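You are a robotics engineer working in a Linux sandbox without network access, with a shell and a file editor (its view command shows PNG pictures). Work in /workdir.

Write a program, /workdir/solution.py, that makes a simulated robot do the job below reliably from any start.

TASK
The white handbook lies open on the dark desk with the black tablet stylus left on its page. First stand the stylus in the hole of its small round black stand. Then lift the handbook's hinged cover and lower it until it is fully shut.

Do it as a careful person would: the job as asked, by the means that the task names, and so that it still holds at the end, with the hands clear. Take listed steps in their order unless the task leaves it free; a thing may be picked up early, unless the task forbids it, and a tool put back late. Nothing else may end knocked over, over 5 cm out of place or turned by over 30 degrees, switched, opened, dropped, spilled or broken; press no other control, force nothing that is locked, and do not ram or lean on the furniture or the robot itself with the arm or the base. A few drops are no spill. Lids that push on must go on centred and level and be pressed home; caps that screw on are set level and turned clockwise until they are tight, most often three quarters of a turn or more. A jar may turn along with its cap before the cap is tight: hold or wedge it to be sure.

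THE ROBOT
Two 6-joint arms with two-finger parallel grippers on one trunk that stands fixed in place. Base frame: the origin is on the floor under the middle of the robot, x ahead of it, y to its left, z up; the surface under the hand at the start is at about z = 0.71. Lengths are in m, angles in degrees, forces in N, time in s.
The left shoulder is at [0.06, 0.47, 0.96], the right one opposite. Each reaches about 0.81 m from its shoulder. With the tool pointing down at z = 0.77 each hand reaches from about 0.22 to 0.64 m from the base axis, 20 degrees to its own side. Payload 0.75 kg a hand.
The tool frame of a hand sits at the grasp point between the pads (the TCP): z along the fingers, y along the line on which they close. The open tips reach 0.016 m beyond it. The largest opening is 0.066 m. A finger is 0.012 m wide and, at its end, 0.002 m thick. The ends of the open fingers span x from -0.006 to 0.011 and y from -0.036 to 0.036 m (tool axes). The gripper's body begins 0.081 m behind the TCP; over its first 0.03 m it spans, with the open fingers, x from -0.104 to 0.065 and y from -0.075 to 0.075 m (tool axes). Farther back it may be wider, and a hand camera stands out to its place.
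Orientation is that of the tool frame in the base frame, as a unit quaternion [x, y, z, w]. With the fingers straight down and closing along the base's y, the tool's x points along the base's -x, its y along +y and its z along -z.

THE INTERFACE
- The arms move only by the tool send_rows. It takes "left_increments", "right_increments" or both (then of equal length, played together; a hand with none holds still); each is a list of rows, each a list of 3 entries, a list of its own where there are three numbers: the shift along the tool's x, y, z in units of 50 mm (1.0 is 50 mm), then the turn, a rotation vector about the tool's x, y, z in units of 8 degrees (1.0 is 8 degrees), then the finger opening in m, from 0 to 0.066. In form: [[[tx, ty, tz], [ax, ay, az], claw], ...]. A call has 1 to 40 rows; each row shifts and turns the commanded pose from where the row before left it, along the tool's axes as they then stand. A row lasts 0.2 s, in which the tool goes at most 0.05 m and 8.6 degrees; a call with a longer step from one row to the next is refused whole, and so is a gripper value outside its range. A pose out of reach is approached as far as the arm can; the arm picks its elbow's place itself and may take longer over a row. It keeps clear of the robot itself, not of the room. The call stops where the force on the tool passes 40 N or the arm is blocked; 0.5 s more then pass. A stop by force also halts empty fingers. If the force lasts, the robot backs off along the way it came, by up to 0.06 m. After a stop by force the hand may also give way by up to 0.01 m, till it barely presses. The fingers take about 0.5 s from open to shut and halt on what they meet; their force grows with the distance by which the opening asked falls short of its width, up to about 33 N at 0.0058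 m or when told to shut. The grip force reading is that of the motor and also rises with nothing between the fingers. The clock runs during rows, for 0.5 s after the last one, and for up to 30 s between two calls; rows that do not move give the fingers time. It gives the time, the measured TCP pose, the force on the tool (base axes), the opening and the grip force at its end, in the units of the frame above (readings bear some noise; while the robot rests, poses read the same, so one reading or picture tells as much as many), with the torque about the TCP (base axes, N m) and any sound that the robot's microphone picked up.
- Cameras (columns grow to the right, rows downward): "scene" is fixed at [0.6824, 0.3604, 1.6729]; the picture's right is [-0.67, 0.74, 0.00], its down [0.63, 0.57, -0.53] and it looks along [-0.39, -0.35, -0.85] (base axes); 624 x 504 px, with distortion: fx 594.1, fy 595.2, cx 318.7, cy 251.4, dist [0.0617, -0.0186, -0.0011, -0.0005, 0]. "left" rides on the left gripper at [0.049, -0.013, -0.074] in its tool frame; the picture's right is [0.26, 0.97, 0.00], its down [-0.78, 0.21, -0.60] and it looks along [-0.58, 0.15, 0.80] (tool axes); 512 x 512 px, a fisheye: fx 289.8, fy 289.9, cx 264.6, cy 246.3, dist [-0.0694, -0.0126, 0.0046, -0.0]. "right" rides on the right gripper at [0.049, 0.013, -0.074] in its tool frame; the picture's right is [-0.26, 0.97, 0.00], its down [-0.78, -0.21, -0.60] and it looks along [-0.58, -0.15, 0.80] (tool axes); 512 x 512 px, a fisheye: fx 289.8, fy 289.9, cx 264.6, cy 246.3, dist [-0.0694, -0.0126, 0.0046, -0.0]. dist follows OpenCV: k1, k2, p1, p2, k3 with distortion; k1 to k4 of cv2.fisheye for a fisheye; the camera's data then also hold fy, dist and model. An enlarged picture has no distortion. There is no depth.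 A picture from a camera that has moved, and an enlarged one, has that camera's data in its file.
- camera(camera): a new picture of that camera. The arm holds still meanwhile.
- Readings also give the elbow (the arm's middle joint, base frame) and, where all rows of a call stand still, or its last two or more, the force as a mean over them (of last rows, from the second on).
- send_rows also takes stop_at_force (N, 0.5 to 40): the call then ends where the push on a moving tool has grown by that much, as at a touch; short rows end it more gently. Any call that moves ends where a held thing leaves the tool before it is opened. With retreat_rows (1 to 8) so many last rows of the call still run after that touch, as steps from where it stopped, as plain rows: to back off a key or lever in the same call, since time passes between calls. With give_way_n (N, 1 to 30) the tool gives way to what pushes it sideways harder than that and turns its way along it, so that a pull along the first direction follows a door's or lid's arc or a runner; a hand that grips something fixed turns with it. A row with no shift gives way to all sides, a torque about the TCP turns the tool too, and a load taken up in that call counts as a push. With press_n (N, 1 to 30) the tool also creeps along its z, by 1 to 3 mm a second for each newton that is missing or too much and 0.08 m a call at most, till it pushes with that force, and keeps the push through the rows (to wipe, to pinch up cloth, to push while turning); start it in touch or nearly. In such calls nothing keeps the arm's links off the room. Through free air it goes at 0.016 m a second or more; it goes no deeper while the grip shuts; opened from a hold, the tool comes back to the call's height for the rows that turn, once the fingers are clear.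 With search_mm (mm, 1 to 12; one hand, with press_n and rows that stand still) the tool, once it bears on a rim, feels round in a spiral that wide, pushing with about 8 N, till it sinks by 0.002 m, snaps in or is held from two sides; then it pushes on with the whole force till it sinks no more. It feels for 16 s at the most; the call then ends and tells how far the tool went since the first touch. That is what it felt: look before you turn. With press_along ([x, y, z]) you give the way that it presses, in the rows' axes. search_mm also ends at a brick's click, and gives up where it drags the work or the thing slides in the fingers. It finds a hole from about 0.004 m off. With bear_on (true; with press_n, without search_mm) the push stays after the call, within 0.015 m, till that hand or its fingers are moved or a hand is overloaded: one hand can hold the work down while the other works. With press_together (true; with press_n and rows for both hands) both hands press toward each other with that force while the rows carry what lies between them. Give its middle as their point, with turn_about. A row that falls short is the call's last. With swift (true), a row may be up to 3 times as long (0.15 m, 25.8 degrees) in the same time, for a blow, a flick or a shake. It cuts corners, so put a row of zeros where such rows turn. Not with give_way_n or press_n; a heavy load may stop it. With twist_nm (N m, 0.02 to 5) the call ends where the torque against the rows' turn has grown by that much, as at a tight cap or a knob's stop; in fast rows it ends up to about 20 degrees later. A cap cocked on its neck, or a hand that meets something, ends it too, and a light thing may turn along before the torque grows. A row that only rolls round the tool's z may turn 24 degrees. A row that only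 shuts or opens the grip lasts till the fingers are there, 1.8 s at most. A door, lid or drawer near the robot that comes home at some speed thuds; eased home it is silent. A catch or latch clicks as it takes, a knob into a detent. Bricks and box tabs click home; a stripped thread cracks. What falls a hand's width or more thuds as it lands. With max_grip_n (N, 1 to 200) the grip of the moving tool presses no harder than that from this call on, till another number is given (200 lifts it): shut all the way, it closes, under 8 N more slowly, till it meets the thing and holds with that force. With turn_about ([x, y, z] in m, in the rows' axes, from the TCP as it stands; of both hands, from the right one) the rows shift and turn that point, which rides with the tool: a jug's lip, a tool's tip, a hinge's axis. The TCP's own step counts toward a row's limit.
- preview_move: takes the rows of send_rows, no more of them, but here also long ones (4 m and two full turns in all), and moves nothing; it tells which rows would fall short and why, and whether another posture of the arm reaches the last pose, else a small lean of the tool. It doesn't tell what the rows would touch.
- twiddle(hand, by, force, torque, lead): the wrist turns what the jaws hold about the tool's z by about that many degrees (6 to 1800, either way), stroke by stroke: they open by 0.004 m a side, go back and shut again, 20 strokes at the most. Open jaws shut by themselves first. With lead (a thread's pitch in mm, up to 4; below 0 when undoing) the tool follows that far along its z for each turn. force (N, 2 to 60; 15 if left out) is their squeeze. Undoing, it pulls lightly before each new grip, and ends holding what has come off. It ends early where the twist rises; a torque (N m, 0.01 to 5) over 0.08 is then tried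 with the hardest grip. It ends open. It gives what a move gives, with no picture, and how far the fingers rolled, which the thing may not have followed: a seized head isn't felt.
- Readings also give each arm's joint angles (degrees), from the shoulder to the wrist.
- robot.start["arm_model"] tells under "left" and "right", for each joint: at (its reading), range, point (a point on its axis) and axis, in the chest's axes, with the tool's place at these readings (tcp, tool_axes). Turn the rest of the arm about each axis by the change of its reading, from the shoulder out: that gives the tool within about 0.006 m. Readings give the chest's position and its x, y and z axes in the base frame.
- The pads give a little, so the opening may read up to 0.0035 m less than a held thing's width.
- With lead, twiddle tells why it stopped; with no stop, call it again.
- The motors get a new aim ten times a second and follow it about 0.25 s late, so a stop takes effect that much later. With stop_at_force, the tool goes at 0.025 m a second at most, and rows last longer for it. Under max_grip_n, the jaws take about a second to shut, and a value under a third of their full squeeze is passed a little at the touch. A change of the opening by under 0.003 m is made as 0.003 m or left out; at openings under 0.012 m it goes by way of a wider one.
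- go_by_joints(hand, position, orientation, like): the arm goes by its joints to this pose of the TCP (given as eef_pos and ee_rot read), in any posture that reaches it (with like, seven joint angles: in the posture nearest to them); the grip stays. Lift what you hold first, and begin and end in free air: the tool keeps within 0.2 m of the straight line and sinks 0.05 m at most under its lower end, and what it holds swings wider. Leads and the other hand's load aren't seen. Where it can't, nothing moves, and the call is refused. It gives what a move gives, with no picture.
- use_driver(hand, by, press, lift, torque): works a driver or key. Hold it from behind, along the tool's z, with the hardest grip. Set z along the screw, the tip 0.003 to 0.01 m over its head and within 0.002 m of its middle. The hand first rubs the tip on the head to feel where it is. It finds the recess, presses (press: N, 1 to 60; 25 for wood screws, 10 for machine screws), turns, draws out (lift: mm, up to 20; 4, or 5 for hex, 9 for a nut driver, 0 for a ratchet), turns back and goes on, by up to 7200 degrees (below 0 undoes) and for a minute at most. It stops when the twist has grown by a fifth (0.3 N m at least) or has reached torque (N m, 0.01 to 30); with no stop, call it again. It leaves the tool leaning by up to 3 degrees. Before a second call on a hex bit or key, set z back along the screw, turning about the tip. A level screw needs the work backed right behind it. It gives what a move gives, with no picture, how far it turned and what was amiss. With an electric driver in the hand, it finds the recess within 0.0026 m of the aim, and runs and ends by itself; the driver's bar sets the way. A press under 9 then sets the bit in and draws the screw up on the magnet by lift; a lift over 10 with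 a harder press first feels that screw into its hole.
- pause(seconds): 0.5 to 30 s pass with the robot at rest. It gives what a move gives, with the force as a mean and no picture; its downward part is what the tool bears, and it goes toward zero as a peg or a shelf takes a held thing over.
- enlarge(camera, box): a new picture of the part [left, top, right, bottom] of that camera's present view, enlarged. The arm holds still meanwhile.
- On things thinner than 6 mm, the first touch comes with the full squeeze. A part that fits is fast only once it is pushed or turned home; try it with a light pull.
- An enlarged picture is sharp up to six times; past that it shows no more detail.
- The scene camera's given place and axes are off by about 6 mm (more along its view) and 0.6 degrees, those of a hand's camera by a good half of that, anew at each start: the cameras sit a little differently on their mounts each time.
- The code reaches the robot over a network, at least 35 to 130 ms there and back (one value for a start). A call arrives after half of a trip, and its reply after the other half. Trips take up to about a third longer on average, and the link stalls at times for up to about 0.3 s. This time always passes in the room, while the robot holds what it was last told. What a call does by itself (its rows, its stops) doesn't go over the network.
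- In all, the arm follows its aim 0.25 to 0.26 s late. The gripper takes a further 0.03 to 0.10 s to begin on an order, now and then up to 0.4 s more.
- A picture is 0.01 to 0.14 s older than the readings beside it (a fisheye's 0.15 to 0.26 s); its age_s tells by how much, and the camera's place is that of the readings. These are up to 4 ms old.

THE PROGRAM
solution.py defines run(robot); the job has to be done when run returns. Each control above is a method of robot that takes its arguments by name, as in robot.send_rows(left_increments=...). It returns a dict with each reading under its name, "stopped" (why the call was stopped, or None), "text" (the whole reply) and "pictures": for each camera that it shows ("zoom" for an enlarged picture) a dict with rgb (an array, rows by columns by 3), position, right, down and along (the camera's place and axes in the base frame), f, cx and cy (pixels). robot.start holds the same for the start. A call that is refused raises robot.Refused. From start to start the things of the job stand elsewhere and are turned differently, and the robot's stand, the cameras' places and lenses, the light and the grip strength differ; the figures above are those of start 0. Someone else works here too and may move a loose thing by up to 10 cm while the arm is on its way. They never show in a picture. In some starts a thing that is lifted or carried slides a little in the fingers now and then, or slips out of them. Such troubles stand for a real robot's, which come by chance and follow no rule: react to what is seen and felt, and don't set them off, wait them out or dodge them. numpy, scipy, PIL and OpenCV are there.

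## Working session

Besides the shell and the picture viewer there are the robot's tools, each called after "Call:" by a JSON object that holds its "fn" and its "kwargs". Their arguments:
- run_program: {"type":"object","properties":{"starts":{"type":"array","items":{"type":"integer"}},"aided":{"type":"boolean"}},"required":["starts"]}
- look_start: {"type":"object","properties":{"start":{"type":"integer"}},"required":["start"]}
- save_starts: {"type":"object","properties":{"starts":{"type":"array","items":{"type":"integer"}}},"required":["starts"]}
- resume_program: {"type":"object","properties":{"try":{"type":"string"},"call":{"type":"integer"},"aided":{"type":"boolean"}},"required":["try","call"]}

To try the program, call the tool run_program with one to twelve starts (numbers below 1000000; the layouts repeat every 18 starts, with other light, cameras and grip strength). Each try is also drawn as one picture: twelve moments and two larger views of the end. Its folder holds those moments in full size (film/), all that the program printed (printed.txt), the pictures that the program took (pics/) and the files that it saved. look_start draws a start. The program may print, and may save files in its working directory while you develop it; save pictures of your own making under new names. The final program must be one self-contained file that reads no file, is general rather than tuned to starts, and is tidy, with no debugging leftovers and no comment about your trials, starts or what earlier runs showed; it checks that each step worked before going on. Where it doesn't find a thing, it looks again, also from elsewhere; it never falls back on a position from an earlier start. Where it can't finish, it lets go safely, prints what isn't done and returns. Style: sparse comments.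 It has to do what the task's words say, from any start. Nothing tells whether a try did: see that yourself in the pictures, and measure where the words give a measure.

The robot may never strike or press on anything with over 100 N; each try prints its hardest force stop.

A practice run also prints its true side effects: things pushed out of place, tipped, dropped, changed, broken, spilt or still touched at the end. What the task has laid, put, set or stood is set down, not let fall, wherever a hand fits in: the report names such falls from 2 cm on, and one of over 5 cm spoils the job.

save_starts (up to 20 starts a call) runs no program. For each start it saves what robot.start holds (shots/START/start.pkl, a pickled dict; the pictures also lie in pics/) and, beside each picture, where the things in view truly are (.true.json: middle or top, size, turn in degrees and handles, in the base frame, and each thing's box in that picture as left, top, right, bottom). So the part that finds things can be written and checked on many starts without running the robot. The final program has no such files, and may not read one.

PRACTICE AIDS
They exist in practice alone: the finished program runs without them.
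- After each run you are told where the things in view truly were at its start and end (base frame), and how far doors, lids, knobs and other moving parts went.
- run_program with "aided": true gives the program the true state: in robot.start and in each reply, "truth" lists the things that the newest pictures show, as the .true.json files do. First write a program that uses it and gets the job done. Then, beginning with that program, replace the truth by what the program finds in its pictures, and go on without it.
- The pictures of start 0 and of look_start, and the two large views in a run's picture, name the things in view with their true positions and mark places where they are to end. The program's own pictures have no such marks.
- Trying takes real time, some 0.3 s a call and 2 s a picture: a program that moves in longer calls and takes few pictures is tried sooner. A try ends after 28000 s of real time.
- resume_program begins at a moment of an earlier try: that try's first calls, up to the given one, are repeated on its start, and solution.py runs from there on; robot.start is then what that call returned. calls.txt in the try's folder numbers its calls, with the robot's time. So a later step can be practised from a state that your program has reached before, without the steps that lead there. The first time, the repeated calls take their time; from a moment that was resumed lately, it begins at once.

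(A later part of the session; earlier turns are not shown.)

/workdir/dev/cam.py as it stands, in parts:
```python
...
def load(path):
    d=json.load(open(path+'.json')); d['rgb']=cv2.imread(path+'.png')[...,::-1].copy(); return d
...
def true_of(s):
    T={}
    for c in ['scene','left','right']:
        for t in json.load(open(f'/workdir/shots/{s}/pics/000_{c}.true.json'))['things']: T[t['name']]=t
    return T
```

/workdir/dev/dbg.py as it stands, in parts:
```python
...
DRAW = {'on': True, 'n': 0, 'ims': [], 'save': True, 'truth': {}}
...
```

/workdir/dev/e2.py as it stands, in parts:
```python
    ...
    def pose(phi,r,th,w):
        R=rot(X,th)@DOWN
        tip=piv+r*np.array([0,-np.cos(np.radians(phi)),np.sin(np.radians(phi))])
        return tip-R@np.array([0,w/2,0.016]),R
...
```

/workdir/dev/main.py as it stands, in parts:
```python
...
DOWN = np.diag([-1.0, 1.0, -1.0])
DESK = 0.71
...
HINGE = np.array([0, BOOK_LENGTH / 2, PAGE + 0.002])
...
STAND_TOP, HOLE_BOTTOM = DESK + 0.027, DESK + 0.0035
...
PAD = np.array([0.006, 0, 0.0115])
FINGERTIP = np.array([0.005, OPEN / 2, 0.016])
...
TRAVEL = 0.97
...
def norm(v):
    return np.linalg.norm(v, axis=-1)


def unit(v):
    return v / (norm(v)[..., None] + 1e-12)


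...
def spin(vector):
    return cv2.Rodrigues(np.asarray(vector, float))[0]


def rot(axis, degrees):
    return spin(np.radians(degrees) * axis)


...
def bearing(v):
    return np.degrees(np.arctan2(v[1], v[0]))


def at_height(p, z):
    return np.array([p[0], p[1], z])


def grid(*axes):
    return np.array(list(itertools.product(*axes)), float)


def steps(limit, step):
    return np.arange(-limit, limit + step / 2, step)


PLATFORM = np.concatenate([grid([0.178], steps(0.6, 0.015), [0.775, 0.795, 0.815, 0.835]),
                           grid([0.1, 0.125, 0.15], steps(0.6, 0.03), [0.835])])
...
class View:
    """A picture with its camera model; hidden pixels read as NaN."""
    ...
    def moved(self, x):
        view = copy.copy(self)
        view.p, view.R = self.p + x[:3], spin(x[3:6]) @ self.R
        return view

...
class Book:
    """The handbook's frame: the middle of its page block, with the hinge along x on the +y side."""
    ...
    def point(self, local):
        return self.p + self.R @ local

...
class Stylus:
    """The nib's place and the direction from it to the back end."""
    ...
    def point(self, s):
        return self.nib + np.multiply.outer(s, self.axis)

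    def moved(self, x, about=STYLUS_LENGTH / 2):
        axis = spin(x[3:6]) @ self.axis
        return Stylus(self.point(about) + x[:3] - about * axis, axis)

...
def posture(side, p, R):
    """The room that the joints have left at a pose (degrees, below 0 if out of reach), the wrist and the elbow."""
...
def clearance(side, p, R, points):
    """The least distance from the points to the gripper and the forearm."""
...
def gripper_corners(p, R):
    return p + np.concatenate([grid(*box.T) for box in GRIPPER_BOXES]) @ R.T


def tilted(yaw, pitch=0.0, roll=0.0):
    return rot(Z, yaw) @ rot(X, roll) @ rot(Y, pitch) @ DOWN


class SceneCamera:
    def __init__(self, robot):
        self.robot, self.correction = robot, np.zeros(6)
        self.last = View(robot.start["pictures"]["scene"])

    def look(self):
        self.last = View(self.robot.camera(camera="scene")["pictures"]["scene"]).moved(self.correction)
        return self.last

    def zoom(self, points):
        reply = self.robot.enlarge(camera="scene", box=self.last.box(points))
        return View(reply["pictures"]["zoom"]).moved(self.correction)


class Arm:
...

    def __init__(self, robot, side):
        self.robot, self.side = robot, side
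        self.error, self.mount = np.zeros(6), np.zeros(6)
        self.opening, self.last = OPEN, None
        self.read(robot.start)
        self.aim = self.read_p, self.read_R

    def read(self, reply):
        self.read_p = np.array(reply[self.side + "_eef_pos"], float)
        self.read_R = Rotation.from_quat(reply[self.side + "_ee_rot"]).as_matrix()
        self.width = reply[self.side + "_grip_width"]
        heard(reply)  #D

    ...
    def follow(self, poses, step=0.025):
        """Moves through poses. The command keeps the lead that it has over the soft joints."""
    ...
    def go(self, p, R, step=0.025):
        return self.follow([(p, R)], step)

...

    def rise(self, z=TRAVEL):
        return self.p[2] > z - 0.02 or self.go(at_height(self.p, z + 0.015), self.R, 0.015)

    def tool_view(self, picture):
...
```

View /workdir/dev/m.png

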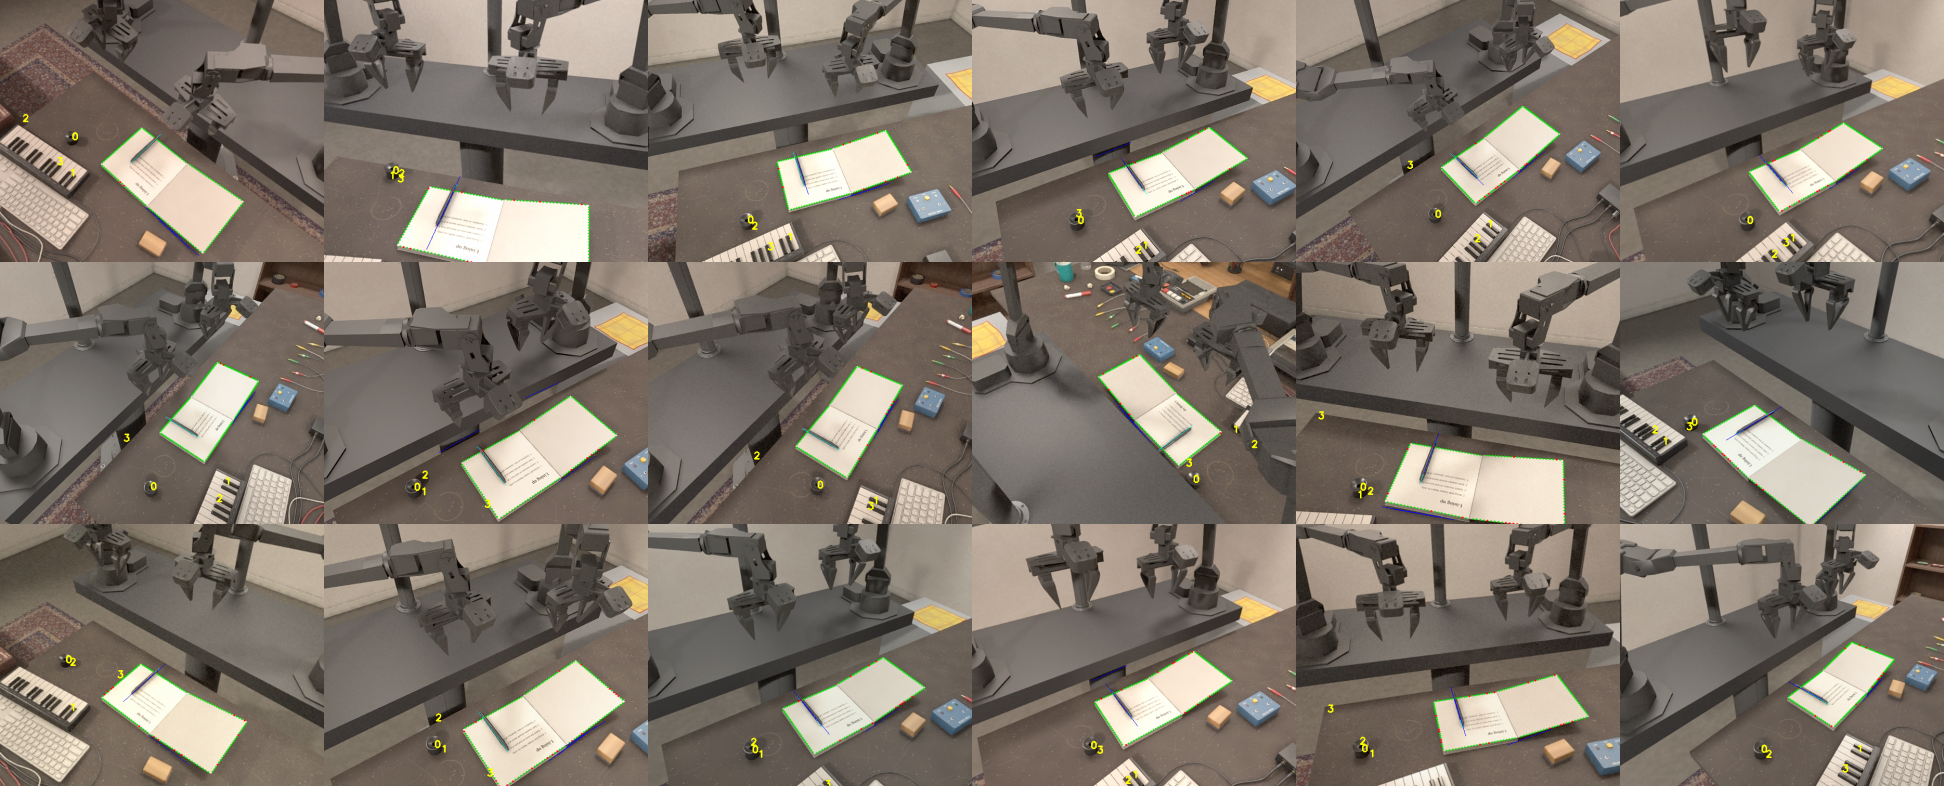

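```bash
cd /workdir/dev; python3 - <<'EOF'
s=open('main.py').read()
s=s.replace('''class SceneCamera:
    def __init__(self, robot):
        self.robot, self.correction = robot, np.zeros(6)
        self.last = View(robot.start["pictures"]["scene"])
''','''def plumb(R, direction, goal):
    """R after the smallest turn that takes a direction to a goal."""
    return spin(unit(np.cross(direction, goal)) * np.arccos(np.clip(direction @ goal, -1, 1))) @ R


def line(a, b, spacing=0.01):
    return np.linspace(a, b, int(norm(b - a) / spacing) + 2)


class SceneCamera:
    def __init__(self, robot):
        self.robot, self.correction = robot, np.zeros(6)
        self.doubt = [0.005] * 3 + [0.007] * 3
        self.last = View(robot.start["pictures"]["scene"])

    def correct(self, x):
        """Takes over a correction of its pose, for good: the things are placed by this camera."""
        self.correction, self.doubt = self.correction + x[:6], [1e-5] * 6
        self.last = self.last.moved(x)
''')
s=s.replace('''    def __init__(self, robot, side):
        self.robot, self.side = robot, side
        self.error,''','''    doubt = [0.003] * 3 + [0.03] * 3

    def __init__(self, robot, side):
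        self.robot, self.side = robot, side
        self.sign = 1 if side == "left" else -1
        self.error,''')
s=s.replace('''    def rise(self, z=TRAVEL):
        return self.p[2] > z - 0.02 or self.go(at_height(self.p, z + 0.015), self.R, 0.015)
''','''    def rise(self, z):
        for _ in range(2):
            if self.p[2] < z - 0.03:
                self.go(at_height(self.p, z), self.R, 0.015)

    def home(self, z=TRAVEL):
        return np.array([0.33, 0.2 * self.sign, z])

    def travel(self, p, R, z=TRAVEL):
        """Goes to a pose at the height z, by way of the place where the wrist is free to roll."""
        self.rise(z)
        z = max(z, p[2])
        middle = -45 * self.sign
        yaws = [(bearing(plumb(Q, Q[:, 2], -Z)[:, 1]) - 90 - middle + 180) % 360 - 180 + middle for Q in (self.R, R)]
        via = [(self.home(z), tilted(yaw)) for yaw in np.linspace(*yaws, 4)] if abs(yaws[1] - yaws[0]) > 50 else []
        return self.follow(via + [(at_height(p, z), R)]) and (p[2] == z or self.go(p, R, 0.02))

    def park(self):
        self.travel(self.home(1.05), DOWN)
''')
open('main.py','w').write(s)
EOF
cat >> main.py <<'EOF'


# ---------------------------------------------------------------- plans

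def grasp_pose(stylus, s, tilt, roll, opening, depth):
    """The pose with the pads at s from the nib and the lowest fingertip depth under the stylus's axis."""
    R = tilted(bearing(-stylus.axis), np.degrees(np.arcsin(stylus.axis[2])) - tilt, roll)
    lowest = (grid([0, 0.0095], [-opening / 2, opening / 2], [0.016]) @ R[2]).min()
    return at_height(stylus.point(s) - R @ PAD, stylus.point(s)[2] - depth - lowest), R


def plan_grasp(stylus):
    """The place along the stylus and the tool's tilt and roll, or None. The nib points away from the wrist."""
    options = []
    for rank, (roll, (s, tilt)) in enumerate(itertools.product(
            (0, 7, -7, 14, -14), ((0.075, 35), (0.065, 38), (0.085, 30), (0.055, 43), (0.1, 22), (0.11, 14)))):
        p, R = grasp_pose(stylus, s, tilt, roll, 0.028, 0.004)
        room = min(posture("right", p + z * Z, R)[0] for z in (0, 0.06))
        gap = min(clearance("right", p + z * Z, R, PLATFORM) for z in (0, 0.03, 0.06))
        if room > 2 and gap > 0.006:
            options.append((min(room, 12) / 4 + min(gap, 0.025) * 200 - 0.1 * rank, (s, tilt, roll)))
    return max(options)[1] if options else None


def upright_pose(held, nib, R):
    """The pose near R that holds the stylus upright with its nib at a point."""
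    R = plumb(R, R @ held.axis, Z)
    return nib - R @ held.nib, R


def plan_insertion(held, stand, book, eye):
    """The right hand's orientation and the left hand's pose, chosen so that both cameras see the nib."""
    hover = at_height(stand, STAND_TOP + 0.015)
    sight = np.concatenate([line(p, p + 0.6 * unit(eye - p)) for p in (hover + 0.02 * Z, stand + 0.02 * Z)])
    watchers = []
    for x, y, z in grid([-0.03, -0.07, 0.03], [0.05, 0.1, 0.17], [0.93]):
        p = book.point([x, y, z])
        R = tilted(bearing(stand - p), -15)
        if posture("left", p, R)[0] > 10 and clearance("left", p, R, PLATFORM) > 0.04:
            watchers.append((min(clearance("left", p, R, sight), 0.025) - 0.001 * len(watchers), p, R))
    options = []
    for yaw in range(-120, 61, 10):
        poses = [upright_pose(held, at_height(stand, z), tilted(yaw, 55)) for z in (HOLE_BOTTOM, STAND_TOP + 0.04)]
        p, R = upright_pose(held, hover, tilted(yaw, 55))
        room = min(posture("right", *pose)[0] for pose in poses)
        gap = min(clearance("right", q - back * Q[:, 2], Q, PLATFORM) for q, Q in poses for back in (0, 0.06))
        if room > 3 and gap > 0.012 and gripper_corners(*poses[0])[:, 2].min() > DESK + 0.02:
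            options.append((min(room, 15) / 5 + min(gap, 0.035) * 150 + min(clearance("right", p, R, sight), 0.02) * 100
                            - abs(yaw + 75) / 80, yaw))
    if not options or not watchers:
        return None
    return tilted(max(options)[1], 55), max(watchers, key=lambda watcher: watcher[0])[1:]


# The cover's angle and the distance from the hinge at which a fingertip bears it.
LIFT = [(178, 0.195)] + [(angle, np.interp(angle, [145, 171], [0.18, 0.195])) for angle in range(171, 86, -7)]
LOWER = ([(angle, np.interp(angle, [10, 66], [0.195, 0.18])) for angle in range(66, 9, -7)]
         + [(6, 0.197), (3.5, 0.2), (2, 0.205), (1.3, 0.211), (0.8, 0.216), (0.5, 0.222), (0.4, 0.23), (0.4, 0.24)])


def bearing_pose(book, side, x, yaw, angle, radius):
    """The pose of an open hand whose lower fingertip lies at this place on the cover's way."""
    sign, roll = (1, -55) if side == "left" else (-1, 48)
    R = book.R @ tilted(yaw, 0, roll)
    return book.point(HINGE + x * X - radius * rot(X, -angle) @ Y) - R @ (FINGERTIP * [1, sign, 1]), R


def plan_cover(book, stand):
    """For each hand its place along the cover's edge and its yaw, or None."""
    stylus = line(stand, stand + 0.16 * Z)
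    options = []
    for x, yaw in grid(steps(0.075, 0.015), steps(30, 10)):
        poses = [bearing_pose(book, "right", x, yaw, *at) for at in ((72, 0.18), (45, 0.19), (25, 0.19), (10, 0.2), LOWER[-1])]
        room = min(posture("right", *pose)[0] for pose in poses)
        gap = min(min(clearance("right", *pose, stylus) - 0.012, clearance("right", *pose, PLATFORM)) for pose in poses)
        if room > 2 and gap > 0.003:
            options.append((min(room, 12) / 4 + min(gap, 0.035) * 200 - 10 * abs(x) - abs(yaw) / 40, x, yaw, room, gap))
    for _, x, yaw, room, gap in sorted(options, reverse=True):
        other = gripper_corners(*bearing_pose(book, "right", x, yaw, 72, 0.18))
        for left_x in sorted(steps(0.075, 0.015), key=abs):
            poses = [bearing_pose(book, "left", left_x, 0, *at) for at in (LIFT[0], (145, 0.18), (75, 0.18))]
            if (abs(left_x - x) > 0.07 and clearance("left", *poses[-1], other) > 0.025
                    and all(posture("left", *pose)[0] > 5 and clearance("left", *pose, PLATFORM) > 0.025 for pose in poses)):
                print('   cover plan', round(left_x, 3), round(x, 3), yaw, 'room', round(room), 'gap', round(gap, 3))  #D
                return (left_x, 0), (x, yaw)
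    return None
EOF
cat > t13.py <<'EOF'
exec(open('main.py').read()+open('dbg.py').read()); DRAW['save']=False
from cam import load,true_of
import time
for s in range(18):
    T=true_of(s); v=View(load(f'../shots/{s}/pics/000_scene')); t0=time.time()
    b=Book(*T['handbook']['centre'][:2],0); st=at_height(T['pen stand']['centre'],DESK); c=np.array(T['stylus']['centre'])
    sty=Stylus(c+0.0765*X,-X); g=plan_grasp(sty); p,R=grasp_pose(sty,*g,0.028,0.004)
    held=Stylus(R.T@(sty.nib-p),R.T@sty.axis)
    Ri,(wp,wR)=plan_insertion(held,st,b,v.p); hover=at_height(st,STAND_TOP+0.015); P=upright_pose(held,hover,Ri)
    sight=line(hover,hover+0.6*unit(v.p-hover))
    print(s,b.p[:2]*1e3,st[:2]*1e3,g,'gap %.3f'%clearance('right',p+0.02*Z,R,PLATFORM),'room',round(posture('right',p,R)[0]),'| yaw',round(bearing(Ri[:,1])-90),'cam',round(bearing(v.p-st)),'room',round(posture('right',*P)[0]),'gap %.3f'%clearance('right',*P,PLATFORM),'sight %.3f %.3f'%(clearance('right',*P,sight),clearance('left',wp,wR,sight)),(wp-b.p)[:2]*1e3,'lr %.3f'%clearance('left',wp,wR,gripper_corners(*P)),end='')
    r=plan_cover(b,st)
    if r is None: print('NONE')
for bx,by in ((0.34,0),(0.39,0.05),(0.44,0.05)):
  print(bx,by)
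  for dx in (-0.08,-0.046,0,0.05):
    print('  ',dx,[plan_grasp(Stylus(np.array([bx+dx+0.0765,by+dy,0.7295]),-X)) for dy in (-0.1,-0.04,0,0.03,0.06,0.09)])
EOF
python3 t13.py
```

```text
0 [390.   0.] [ 491. -262.] (0.075, 35, 0) gap 0.059 room 24 | yaw -70 cam 73 room 24 gap 0.267 sight 0.033 0.152 [-30.  50.] lr 0.321   cover plan 0.045 -0.06 0.0 room 27 gap 0.043
1 [440.  50.] [ 307. -194.] (0.075, 35, 0) gap 0.101 room 14 | yaw -80 cam 36 room 44 gap 0.074 sight 0.035 0.110 [-30.  50.] lr 0.277   cover plan 0.075 -0.03 0.0 room 21 gap 0.045
2 [390.   0.] [ 490. -245.] (0.075, 35, 0) gap 0.059 room 24 | yaw -120 cam 14 room 34 gap 0.188 sight 0.019 0.293 [-30.  50.] lr 0.277   cover plan 0.045 -0.06 0.0 room 27 gap 0.039
3 [340.   0.] [ 371. -263.] (0.075, 35, 0) gap 0.012 room 26 | yaw -120 cam -8 room 30 gap 0.073 sight 0.016 0.332 [-30.  50.] lr 0.278   cover plan -0.015 0.075 20.0 room 19 gap 0.031
4 [390.  50.] [ 435. -194.] (0.075, 35, 0) gap 0.059 room 17 | yaw -70 cam -29 room 30 gap 0.211 sight 0.000 0.325 [-30.  50.] lr 0.285   cover plan 0.015 -0.075 -20.0 room 5 gap 0.031
5 [390.   0.] [ 466. -202.] (0.075, 35, 0) gap 0.059 room 24 | yaw -70 cam -20 room 26 gap 0.242 sight 0.000 0.305 [-30.  50.] lr 0.259   cover plan 0.015 -0.075 -10.0 room 16 gap 0.041
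6 [390.   0.] [ 398. -293.] (0.075, 35, 0) gap 0.059 room 24 | yaw -70 cam -45 room 37 gap 0.174 sight 0.000 0.350 [-30.  50.] lr 0.320   cover plan -0.045 0.045 20.0 room 13 gap 0.04
7 [340.   0.] [ 241. -258.] (0.075, 35, 0) gap 0.012 room 26 | yaw -20 cam -7 room 39 gap 0.038 sight 0.000 0.265 [-30.  50.] lr 0.235   cover plan -0.075 0.03 0.0 room 30 gap 0.074
8 [390.   0.] [ 428. -183.] (0.075, 35, 0) gap 0.059 room 24 | yaw -70 cam -58 room 31 gap 0.204 sight 0.000 0.274 [-30.  50.] lr 0.229   cover plan 0.015 -0.075 -20.0 room 6 gap 0.019
9 [340.   0.] [ 243. -171.] (0.075, 35, 0) gap 0.012 room 26 | yaw 10 cam -152 room 25 gap 0.048 sight 0.028 0.259 [-30.  50.] lr 0.110   cover plan -0.075 0.03 0.0 room 30 gap 0.055
10 [340.  50.] [ 416. -138.] (0.075, 35, 0) gap 0.012 room 19 | yaw -90 cam 38 room 38 gap 0.164 sight 0.028 0.222 [-30.  50.] lr 0.232   cover plan 0.03 -0.075 0.0 room 19 gap 0.027
11 [390.   0.] [ 489. -175.] (0.075, 35, 0) gap 0.059 room 24 | yaw -70 cam 68 room 22 gap 0.265 sight 0.045 0.158 [-30.  50.] lr 0.240   cover plan 0.045 -0.06 0.0 room 27 gap 0.038
12 [390.   0.] [ 458. -342.] (0.075, 35, 0) gap 0.059 room 24 | yaw -70 cam 66 room 29 gap 0.234 sight 0.042 0.191 [-30.  50.] lr 0.383   cover plan 0.075 -0.03 0.0 room 30 gap 0.053
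13 [390.  50.] [ 293. -149.] (0.075, 35, 0) gap 0.059 room 17 | yaw -70 cam -13 room 44 gap 0.069 sight 0.000 0.226 [-30.  50.] lr 0.224   cover plan -0.075 0.03 0.0 room 19 gap 0.055
14 [390.   0.] [ 387. -250.] (0.075, 35, 0) gap 0.059 room 24 | yaw -120 cam -13 room 34 gap 0.088 sight 0.015 0.317 [-30.  50.] lr 0.264   cover plan -0.03 0.075 0.0 room 20 gap 0.035
15 [340. -50.] [ 389. -239.] (0.075, 35, 0) gap 0.012 room 31 | yaw -70 cam -15 room 37 gap 0.165 sight 0.000 0.280 [-30.  50.] lr 0.239   cover plan 0.015 -0.075 -10.0 room 12 gap 0.016
16 [390.   0.] [ 431. -332.] (0.075, 35, 0) gap 0.059 room 24 | yaw -110 cam 14 room 46 gap 0.143 sight 0.030 0.358 [-30.  50.] lr 0.351   cover plan 0.075 -0.015 -10.0 room 22 gap 0.04
17 [390.  50.] [ 381. -272.] (0.075, 35, 0) gap 0.059 room 17 | yaw -70 cam -38 room 39 gap 0.157 sight 0.000 0.393 [-30.  50.] lr 0.344   cover plan 0.015 -0.075 -10.0 room 14 gap 0.047
0.34 0
   -0.08 [None, None, None, None, None, None]
   -0.046 [(0.075, 35, 0), (0.075, 35, 0), (0.075, 35, 0), (0.075, 35, 0), (0.075, 35, 0), (0.075, 35, 0)]
   0 [(0.075, 35, 0), (0.075, 35, 0), (0.075, 35, 0), (0.075, 35, 0), (0.075, 35, 7), (0.1, 22, 7)]
   0.05 [(0.075, 35, 0), (0.075, 35, 0), (0.075, 35, 0), (0.075, 35, 0), (0.085, 30, 7), (0.1, 22, 14)]
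0.39 0.05
   -0.08 [(0.075, 35, 0), (0.075, 35, 0), (0.075, 35, 0), (0.085, 30, 7), (0.085, 30, 14), (0.11, 14, 14)]
   -0.046 [(0.075, 35, 0), (0.075, 35, 0), (0.075, 35, 0), (0.1, 22, 7), (0.1, 22, 14), None]
   0 [(0.075, 35, 0), (0.075, 35, 0), (0.085, 30, 7), (0.1, 22, 14), (0.085, 30, 14), None]
   0.05 [(0.075, 35, 0), (0.075, 35, 0), (0.075, 35, 7), (0.085, 30, 14), None, None]
0.44 0.05
   -0.08 [(0.075, 35, 0), (0.075, 35, 0), (0.075, 35, 7), (0.085, 30, 7), (0.1, 22, 14), None]
   -0.046 [(0.075, 35, 0), (0.075, 35, 0), (0.085, 30, 7), (0.1, 22, 14), (0.085, 30, 14), None]
   0 [(0.075, 35, 0), (0.075, 35, 0), (0.075, 35, 7), (0.085, 30, 14), None, None]
   0.05 [(0.075, 35, 0), (0.075, 35, 7), (0.075, 35, 14), None, None, None]
```

```bash
cd /workdir/dev; python3 - <<'EOF'
s=open('main.py').read()
a=s.index('def grasp_pose('); b=s.index("# The cover's angle and the distance")
s=s[:a]+'''def grasp_pose(stylus, s, tilt, depth=0.004):
    """The pose with the pads at s from the nib and the fingertips' lowest corner depth under the axis."""
    R = tilted(bearing(-stylus.axis), np.degrees(np.arcsin(stylus.axis[2])) - tilt)
    lowest = min(R[2] @ [x, 0, 0.016] for x in (0, 0.0095))
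    return at_height(stylus.point(s) - R @ PAD, stylus.point(s)[2] - depth - lowest), R


def upright_pose(held, nib, R):
    """The pose near R that holds the stylus upright with its nib at a point."""
    R = plumb(R, R @ held.axis, Z)
    return nib - R @ held.nib, R


def plan_grasp(side, stylus, to_stand):
    """The place along the stylus and the tool's tilt toward the nib, or None."""
    options = []
    for s, tilt in grid(np.arange(0.045, 0.116, 0.01), np.arange(0, 41, 5)):
        p, R = grasp_pose(stylus, s, tilt)
        height = HOLE_BOTTOM + s + ((gripper_corners(p, R) - stylus.point(s)) @ stylus.axis).min() - DESK
        if to_stand and height < 0.025:
            continue
        room = min(posture(side, p + z * Z, R)[0] for z in (0, 0.06))
        gap = min(clearance(side, p + z * Z, R, PLATFORM) for z in (0, 0.03, 0.06))
        if room > 5 and gap > 0.012:
            options.append((min(room, 14) / 4 + min(gap, 0.028) * 200 + to_stand * min(height, 0.05) * 80
                            - 30 * abs(s - 0.075) - abs(tilt - 35) / 40, s, tilt))
    return max(options)[1:] if options else None


def plan_insertion(held, stand):
    """The right hand's orientation over the stand, or None."""
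    options = []
    for yaw in range(-120, 61, 10):
        poses = [upright_pose(held, at_height(stand, z), tilted(yaw, 55)) for z in (HOLE_BOTTOM, STAND_TOP + 0.04)]
        room = min(posture("right", *pose)[0] for pose in poses)
        gap = min(clearance("right", p - back * R[:, 2], R, PLATFORM) for p, R in poses for back in (0, 0.06))
        if room > 3 and gap > 0.012 and gripper_corners(*poses[0])[:, 2].min() > DESK + 0.015:
            options.append((min(room, 15) / 5 + min(gap, 0.035) * 150 - abs(yaw + 85) / 80, yaw))
    return tilted(max(options)[1], 55) if options else None


def plan_watch(stand, book, right_pose):
    """Two poses of the left hand that see the stand from well apart, or None."""
    nib, other, poses = at_height(stand, STAND_TOP + 0.02), gripper_corners(*right_pose), []
    for x, y, z in grid([-0.14, -0.07, 0, 0.07, 0.14], [0, 0.06, 0.12], [0.89, 0.96]):
        p = book.point([x, y, z])
        slant = np.degrees(np.arctan2(norm((p - nib)[:2]) + 0.07, z + 0.04 - nib[2]))
        R = tilted(bearing(nib - p), -np.clip(slant - 40, 0, 30))
        eye = p + R @ [0.049, -0.013, -0.074]
        if (posture("left", p, R)[0] > 10 and clearance("left", p, R, PLATFORM) > 0.04
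                and clearance("left", p, R, other) > 0.08 and clearance("right", *right_pose, line(nib, eye)[3:]) > 0.01):
            poses.append((p, R, unit(eye - nib), norm(eye - nib)))

    def worth(pair):
        (_, _, a, far_a), (_, _, b, far_b) = pair
        return min(np.arccos(a @ b), 0.75) - 0.5 * (far_a + far_b) + 2 * min(a[2], b[2], 0.5)

    return [pose[:2] for pose in max(itertools.combinations(poses, 2), key=worth)] if len(poses) > 1 else None


'''+s[b:]
open('main.py','w').write(s)
EOF
cat > t13.py <<'EOF'
exec(open('main.py').read()+open('dbg.py').read()); DRAW['save']=False
from cam import load,true_of
import time
for s in range(18):
    T=true_of(s); t0=time.time()
    b=Book(*T['handbook']['centre'][:2],0); st=at_height(T['pen stand']['centre'],DESK); c=np.array(T['stylus']['centre'])
    sty=Stylus(c+0.0765*X,-X); g=plan_grasp('right',sty,True); p,R=grasp_pose(sty,*g)
    held=Stylus(R.T@(sty.nib-p),R.T@sty.axis)
    Ri=plan_insertion(held,st); hover=at_height(st,STAND_TOP+0.015); P=upright_pose(held,hover,Ri)
    W=plan_watch(st,b,P); E=[w[0]+w[1]@[0.049,-0.013,-0.074]-hover for w in W]
    print(s,b.p[:2]*1e3,st[:2]*1e3,'%.3f %d'%g,'gap %.3f'%clearance('right',p+0.02*Z,R,PLATFORM),'room',round(posture('right',p,R)[0]),'| yaw',round(bearing(Ri[:,1])-90),'room',round(posture('right',*P)[0]),'gap %.3f'%clearance('right',*P,PLATFORM),[(w[0]-b.p)*100 for w in W],'ang',round(np.degrees(np.arccos(unit(E[0])@unit(E[1])))),np.degrees(np.arcsin(unit(np.array(E))[:,2])),norm(np.array(E))*100,round(time.time()-t0,1))
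f=lambda g:'   --   ' if g is None else '%.3f %2d'%g
for bx,by in ((0.34,0),(0.39,0.05),(0.44,0.05)):
  print(bx,by)
  for dx in (-0.08,-0.046,0,0.05):
    S=[Stylus(np.array([bx+dx+0.0765,by+dy,0.7295]),-X) for dy in (-0.1,-0.04,0,0.03,0.06,0.09)]
    print('  %6.3f'%dx,[f(plan_grasp('right',q,True)) for q in S],[f(plan_grasp('left',q,False)) for q in S[2:]])
EOF
python3 t13.py
```

```text
0 [390.   0.] [ 491. -262.] 0.075 35 gap 0.059 room 24 | yaw -80 room 29 gap 0.256 [array([-14.,   0.,  96.]), array([14., 12., 96.])] ang 42 [31.3 29.5] [50.1 52.5] 0.1
1 [440.  50.] [ 307. -194.] 0.075 35 gap 0.101 room 14 | yaw -80 room 44 gap 0.074 [array([-14.,   0.,  89.]), array([ 0.,  0., 96.])] ang 26 [30.9 37.7] [36.9 43.6] 0.1
2 [390.   0.] [ 490. -245.] 0.075 35 gap 0.059 room 24 | yaw -80 room 29 gap 0.255 [array([-14.,   0.,  96.]), array([14., 12., 96.])] ang 43 [32.3 30.6] [49.  51.1] 0.1
3 [340.   0.] [ 371. -263.] 0.055 35 gap 0.030 room 25 | yaw -80 room 39 gap 0.135 [array([-14.,   0.,  96.]), array([14.,  6., 96.])] ang 43 [34.5 32.4] [46.5 48.8] 0.1
4 [390.  50.] [ 435. -194.] 0.075 35 gap 0.059 room 17 | yaw -80 room 34 gap 0.201 [array([-14.,   0.,  96.]), array([14., 12., 96.])] ang 44 [35.2 30. ] [45.9 51.8] 0.1
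5 [390.   0.] [ 466. -202.] 0.075 35 gap 0.059 room 24 | yaw -80 room 31 gap 0.231 [array([-14.,   0.,  96.]), array([14., 12., 96.])] ang 47 [36.1 33.4] [45.  47.7] 0.1
6 [390.   0.] [ 398. -293.] 0.075 35 gap 0.059 room 24 | yaw -80 room 40 gap 0.164 [array([-14.,   0.,  96.]), array([ 7.,  6., 96.])] ang 31 [33.4 31.2] [47.7 50.3] 0.1
7 [340.   0.] [ 241. -258.] 0.055 35 gap 0.030 room 25 | yaw -20 room 36 gap 0.038 [array([-14.,   0.,  96.]), array([ 7.,  0., 89.])] ang 38 [39.4 25.5] [42.3 42.6] 0.1
8 [390.   0.] [ 428. -183.] 0.075 35 gap 0.059 room 24 | yaw -80 room 35 gap 0.194 [array([-14.,   0.,  96.]), array([ 7.,  6., 89.])] ang 43 [40.  30.8] [41.8 37. ] 0.1
9 [340.   0.] [ 243. -171.] 0.055 35 gap 0.030 room 25 | yaw -30 room 34 gap 0.034 [array([-14.,   0.,  96.]), array([ 7.,  6., 89.])] ang 45 [50.  27.3] [36.2 40.5] 0.1
10 [340.  50.] [ 416. -138.] 0.055 35 gap 0.030 room 18 | yaw -80 room 32 gap 0.179 [array([-7.,  0., 89.]), array([14.,  0., 89.])] ang 46 [31.5 36. ] [36.4 33.1] 0.1
11 [390.   0.] [ 489. -175.] 0.075 35 gap 0.059 room 24 | yaw -80 room 27 gap 0.254 [array([-7.,  0., 89.]), array([14., 12., 96.])] ang 43 [30.9 35.9] [36.8 45.2] 0.1
12 [390.   0.] [ 458. -342.] 0.075 35 gap 0.059 room 24 | yaw -80 room 33 gap 0.223 [array([-14.,   0.,  96.]), array([14., 12., 96.])] ang 36 [28.5 25. ] [54. 60.] 0.1
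13 [390.  50.] [ 293. -149.] 0.075 35 gap 0.059 room 17 | yaw -80 room 46 gap 0.060 [array([-14.,   0.,  89.]), array([ 7.,  0., 89.])] ang 44 [35.3 29.4] [33.5 38.3] 0.1
14 [390.   0.] [ 387. -250.] 0.075 35 gap 0.059 room 24 | yaw -80 room 41 gap 0.153 [array([-14.,   0.,  96.]), array([ 7.,  0., 89.])] ang 38 [37.1 29.3] [44.2 38.3] 0.1
15 [340. -50.] [ 389. -239.] 0.055 35 gap 0.030 room 30 | yaw -80 room 37 gap 0.153 [array([-14.,   0.,  96.]), array([ 7.,  6., 89.])] ang 41 [38.8 30.3] [42.7 37.4] 0.1
16 [390.   0.] [ 431. -332.] 0.075 35 gap 0.059 room 24 | yaw -80 room 36 gap 0.197 [array([-14.,   0.,  96.]), array([ 7.,  6., 96.])] ang 29 [29.9 28.9] [52.  53.3] 0.1
17 [390.  50.] [ 381. -272.] 0.075 35 gap 0.059 room 17 | yaw -80 room 42 gap 0.147 [array([-14.,   0.,  96.]), array([ 7.,  0., 96.])] ang 30 [31.9 33.1] [49.4 48. ] 0.1
0.34 0
  -0.080 ['   --   ', '   --   ', '   --   ', '   --   ', '   --   ', '   --   '] ['0.065  0', '0.065  0', '0.065  0', '0.065  0']
  -0.046 ['0.055 35', '0.055 35', '0.055 35', '0.055 35', '0.055 35', '   --   '] ['0.075 15', '0.075 15', '0.075 15', '0.075 15']
   0.000 ['0.075 35', '0.075 35', '0.075 35', '0.075 35', '0.075 35', '   --   '] ['0.075 35', '0.075 35', '0.075 35', '0.075 35']
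   0.050 ['0.075 35', '0.075 35', '0.075 35', '0.075 35', '0.085 35', '   --   '] ['0.075 35', '0.075 35', '0.075 35', '0.075 35']
0.39 0.05
  -0.080 ['0.065 35', '0.065 35', '0.075 30', '0.075 30', '   --   ', '   --   '] ['0.075 30', '0.075 30', '0.075 30', '0.075 30']
  -0.046 ['0.075 35', '0.075 35', '0.075 35', '0.105 30', '   --   ', '   --   '] ['0.075 35', '0.075 35', '0.075 35', '0.075 35']
   0.000 ['0.075 35', '0.075 35', '0.075 35', '   --   ', '   --   ', '   --   '] ['0.075 35', '0.075 35', '0.075 35', '0.075 35']
   0.050 ['0.075 35', '0.075 35', '0.115 35', '   --   ', '   --   ', '   --   '] ['0.075 35', '0.075 35', '0.075 35', '0.075 35']
0.44 0.05
  -0.080 ['0.075 35', '0.075 35', '0.075 35', '0.115 35', '   --   ', '   --   '] ['0.075 35', '0.075 35', '0.075 35', '0.075 35']
  -0.046 ['0.075 35', '0.075 35', '0.075 35', '   --   ', '   --   ', '   --   '] ['0.075 35', '0.075 35', '0.075 35', '0.075 35']
   0.000 ['0.075 35', '0.075 35', '0.115 35', '   --   ', '   --   ', '   --   '] ['0.075 35', '0.075 35', '0.075 35', '0.075 35']
   0.050 ['0.075 35', '0.105 35', '   --   ', '   --   ', '   --   ', '   --   '] ['0.075 35', '0.075 35', '0.075 35', '0.075 35']
```

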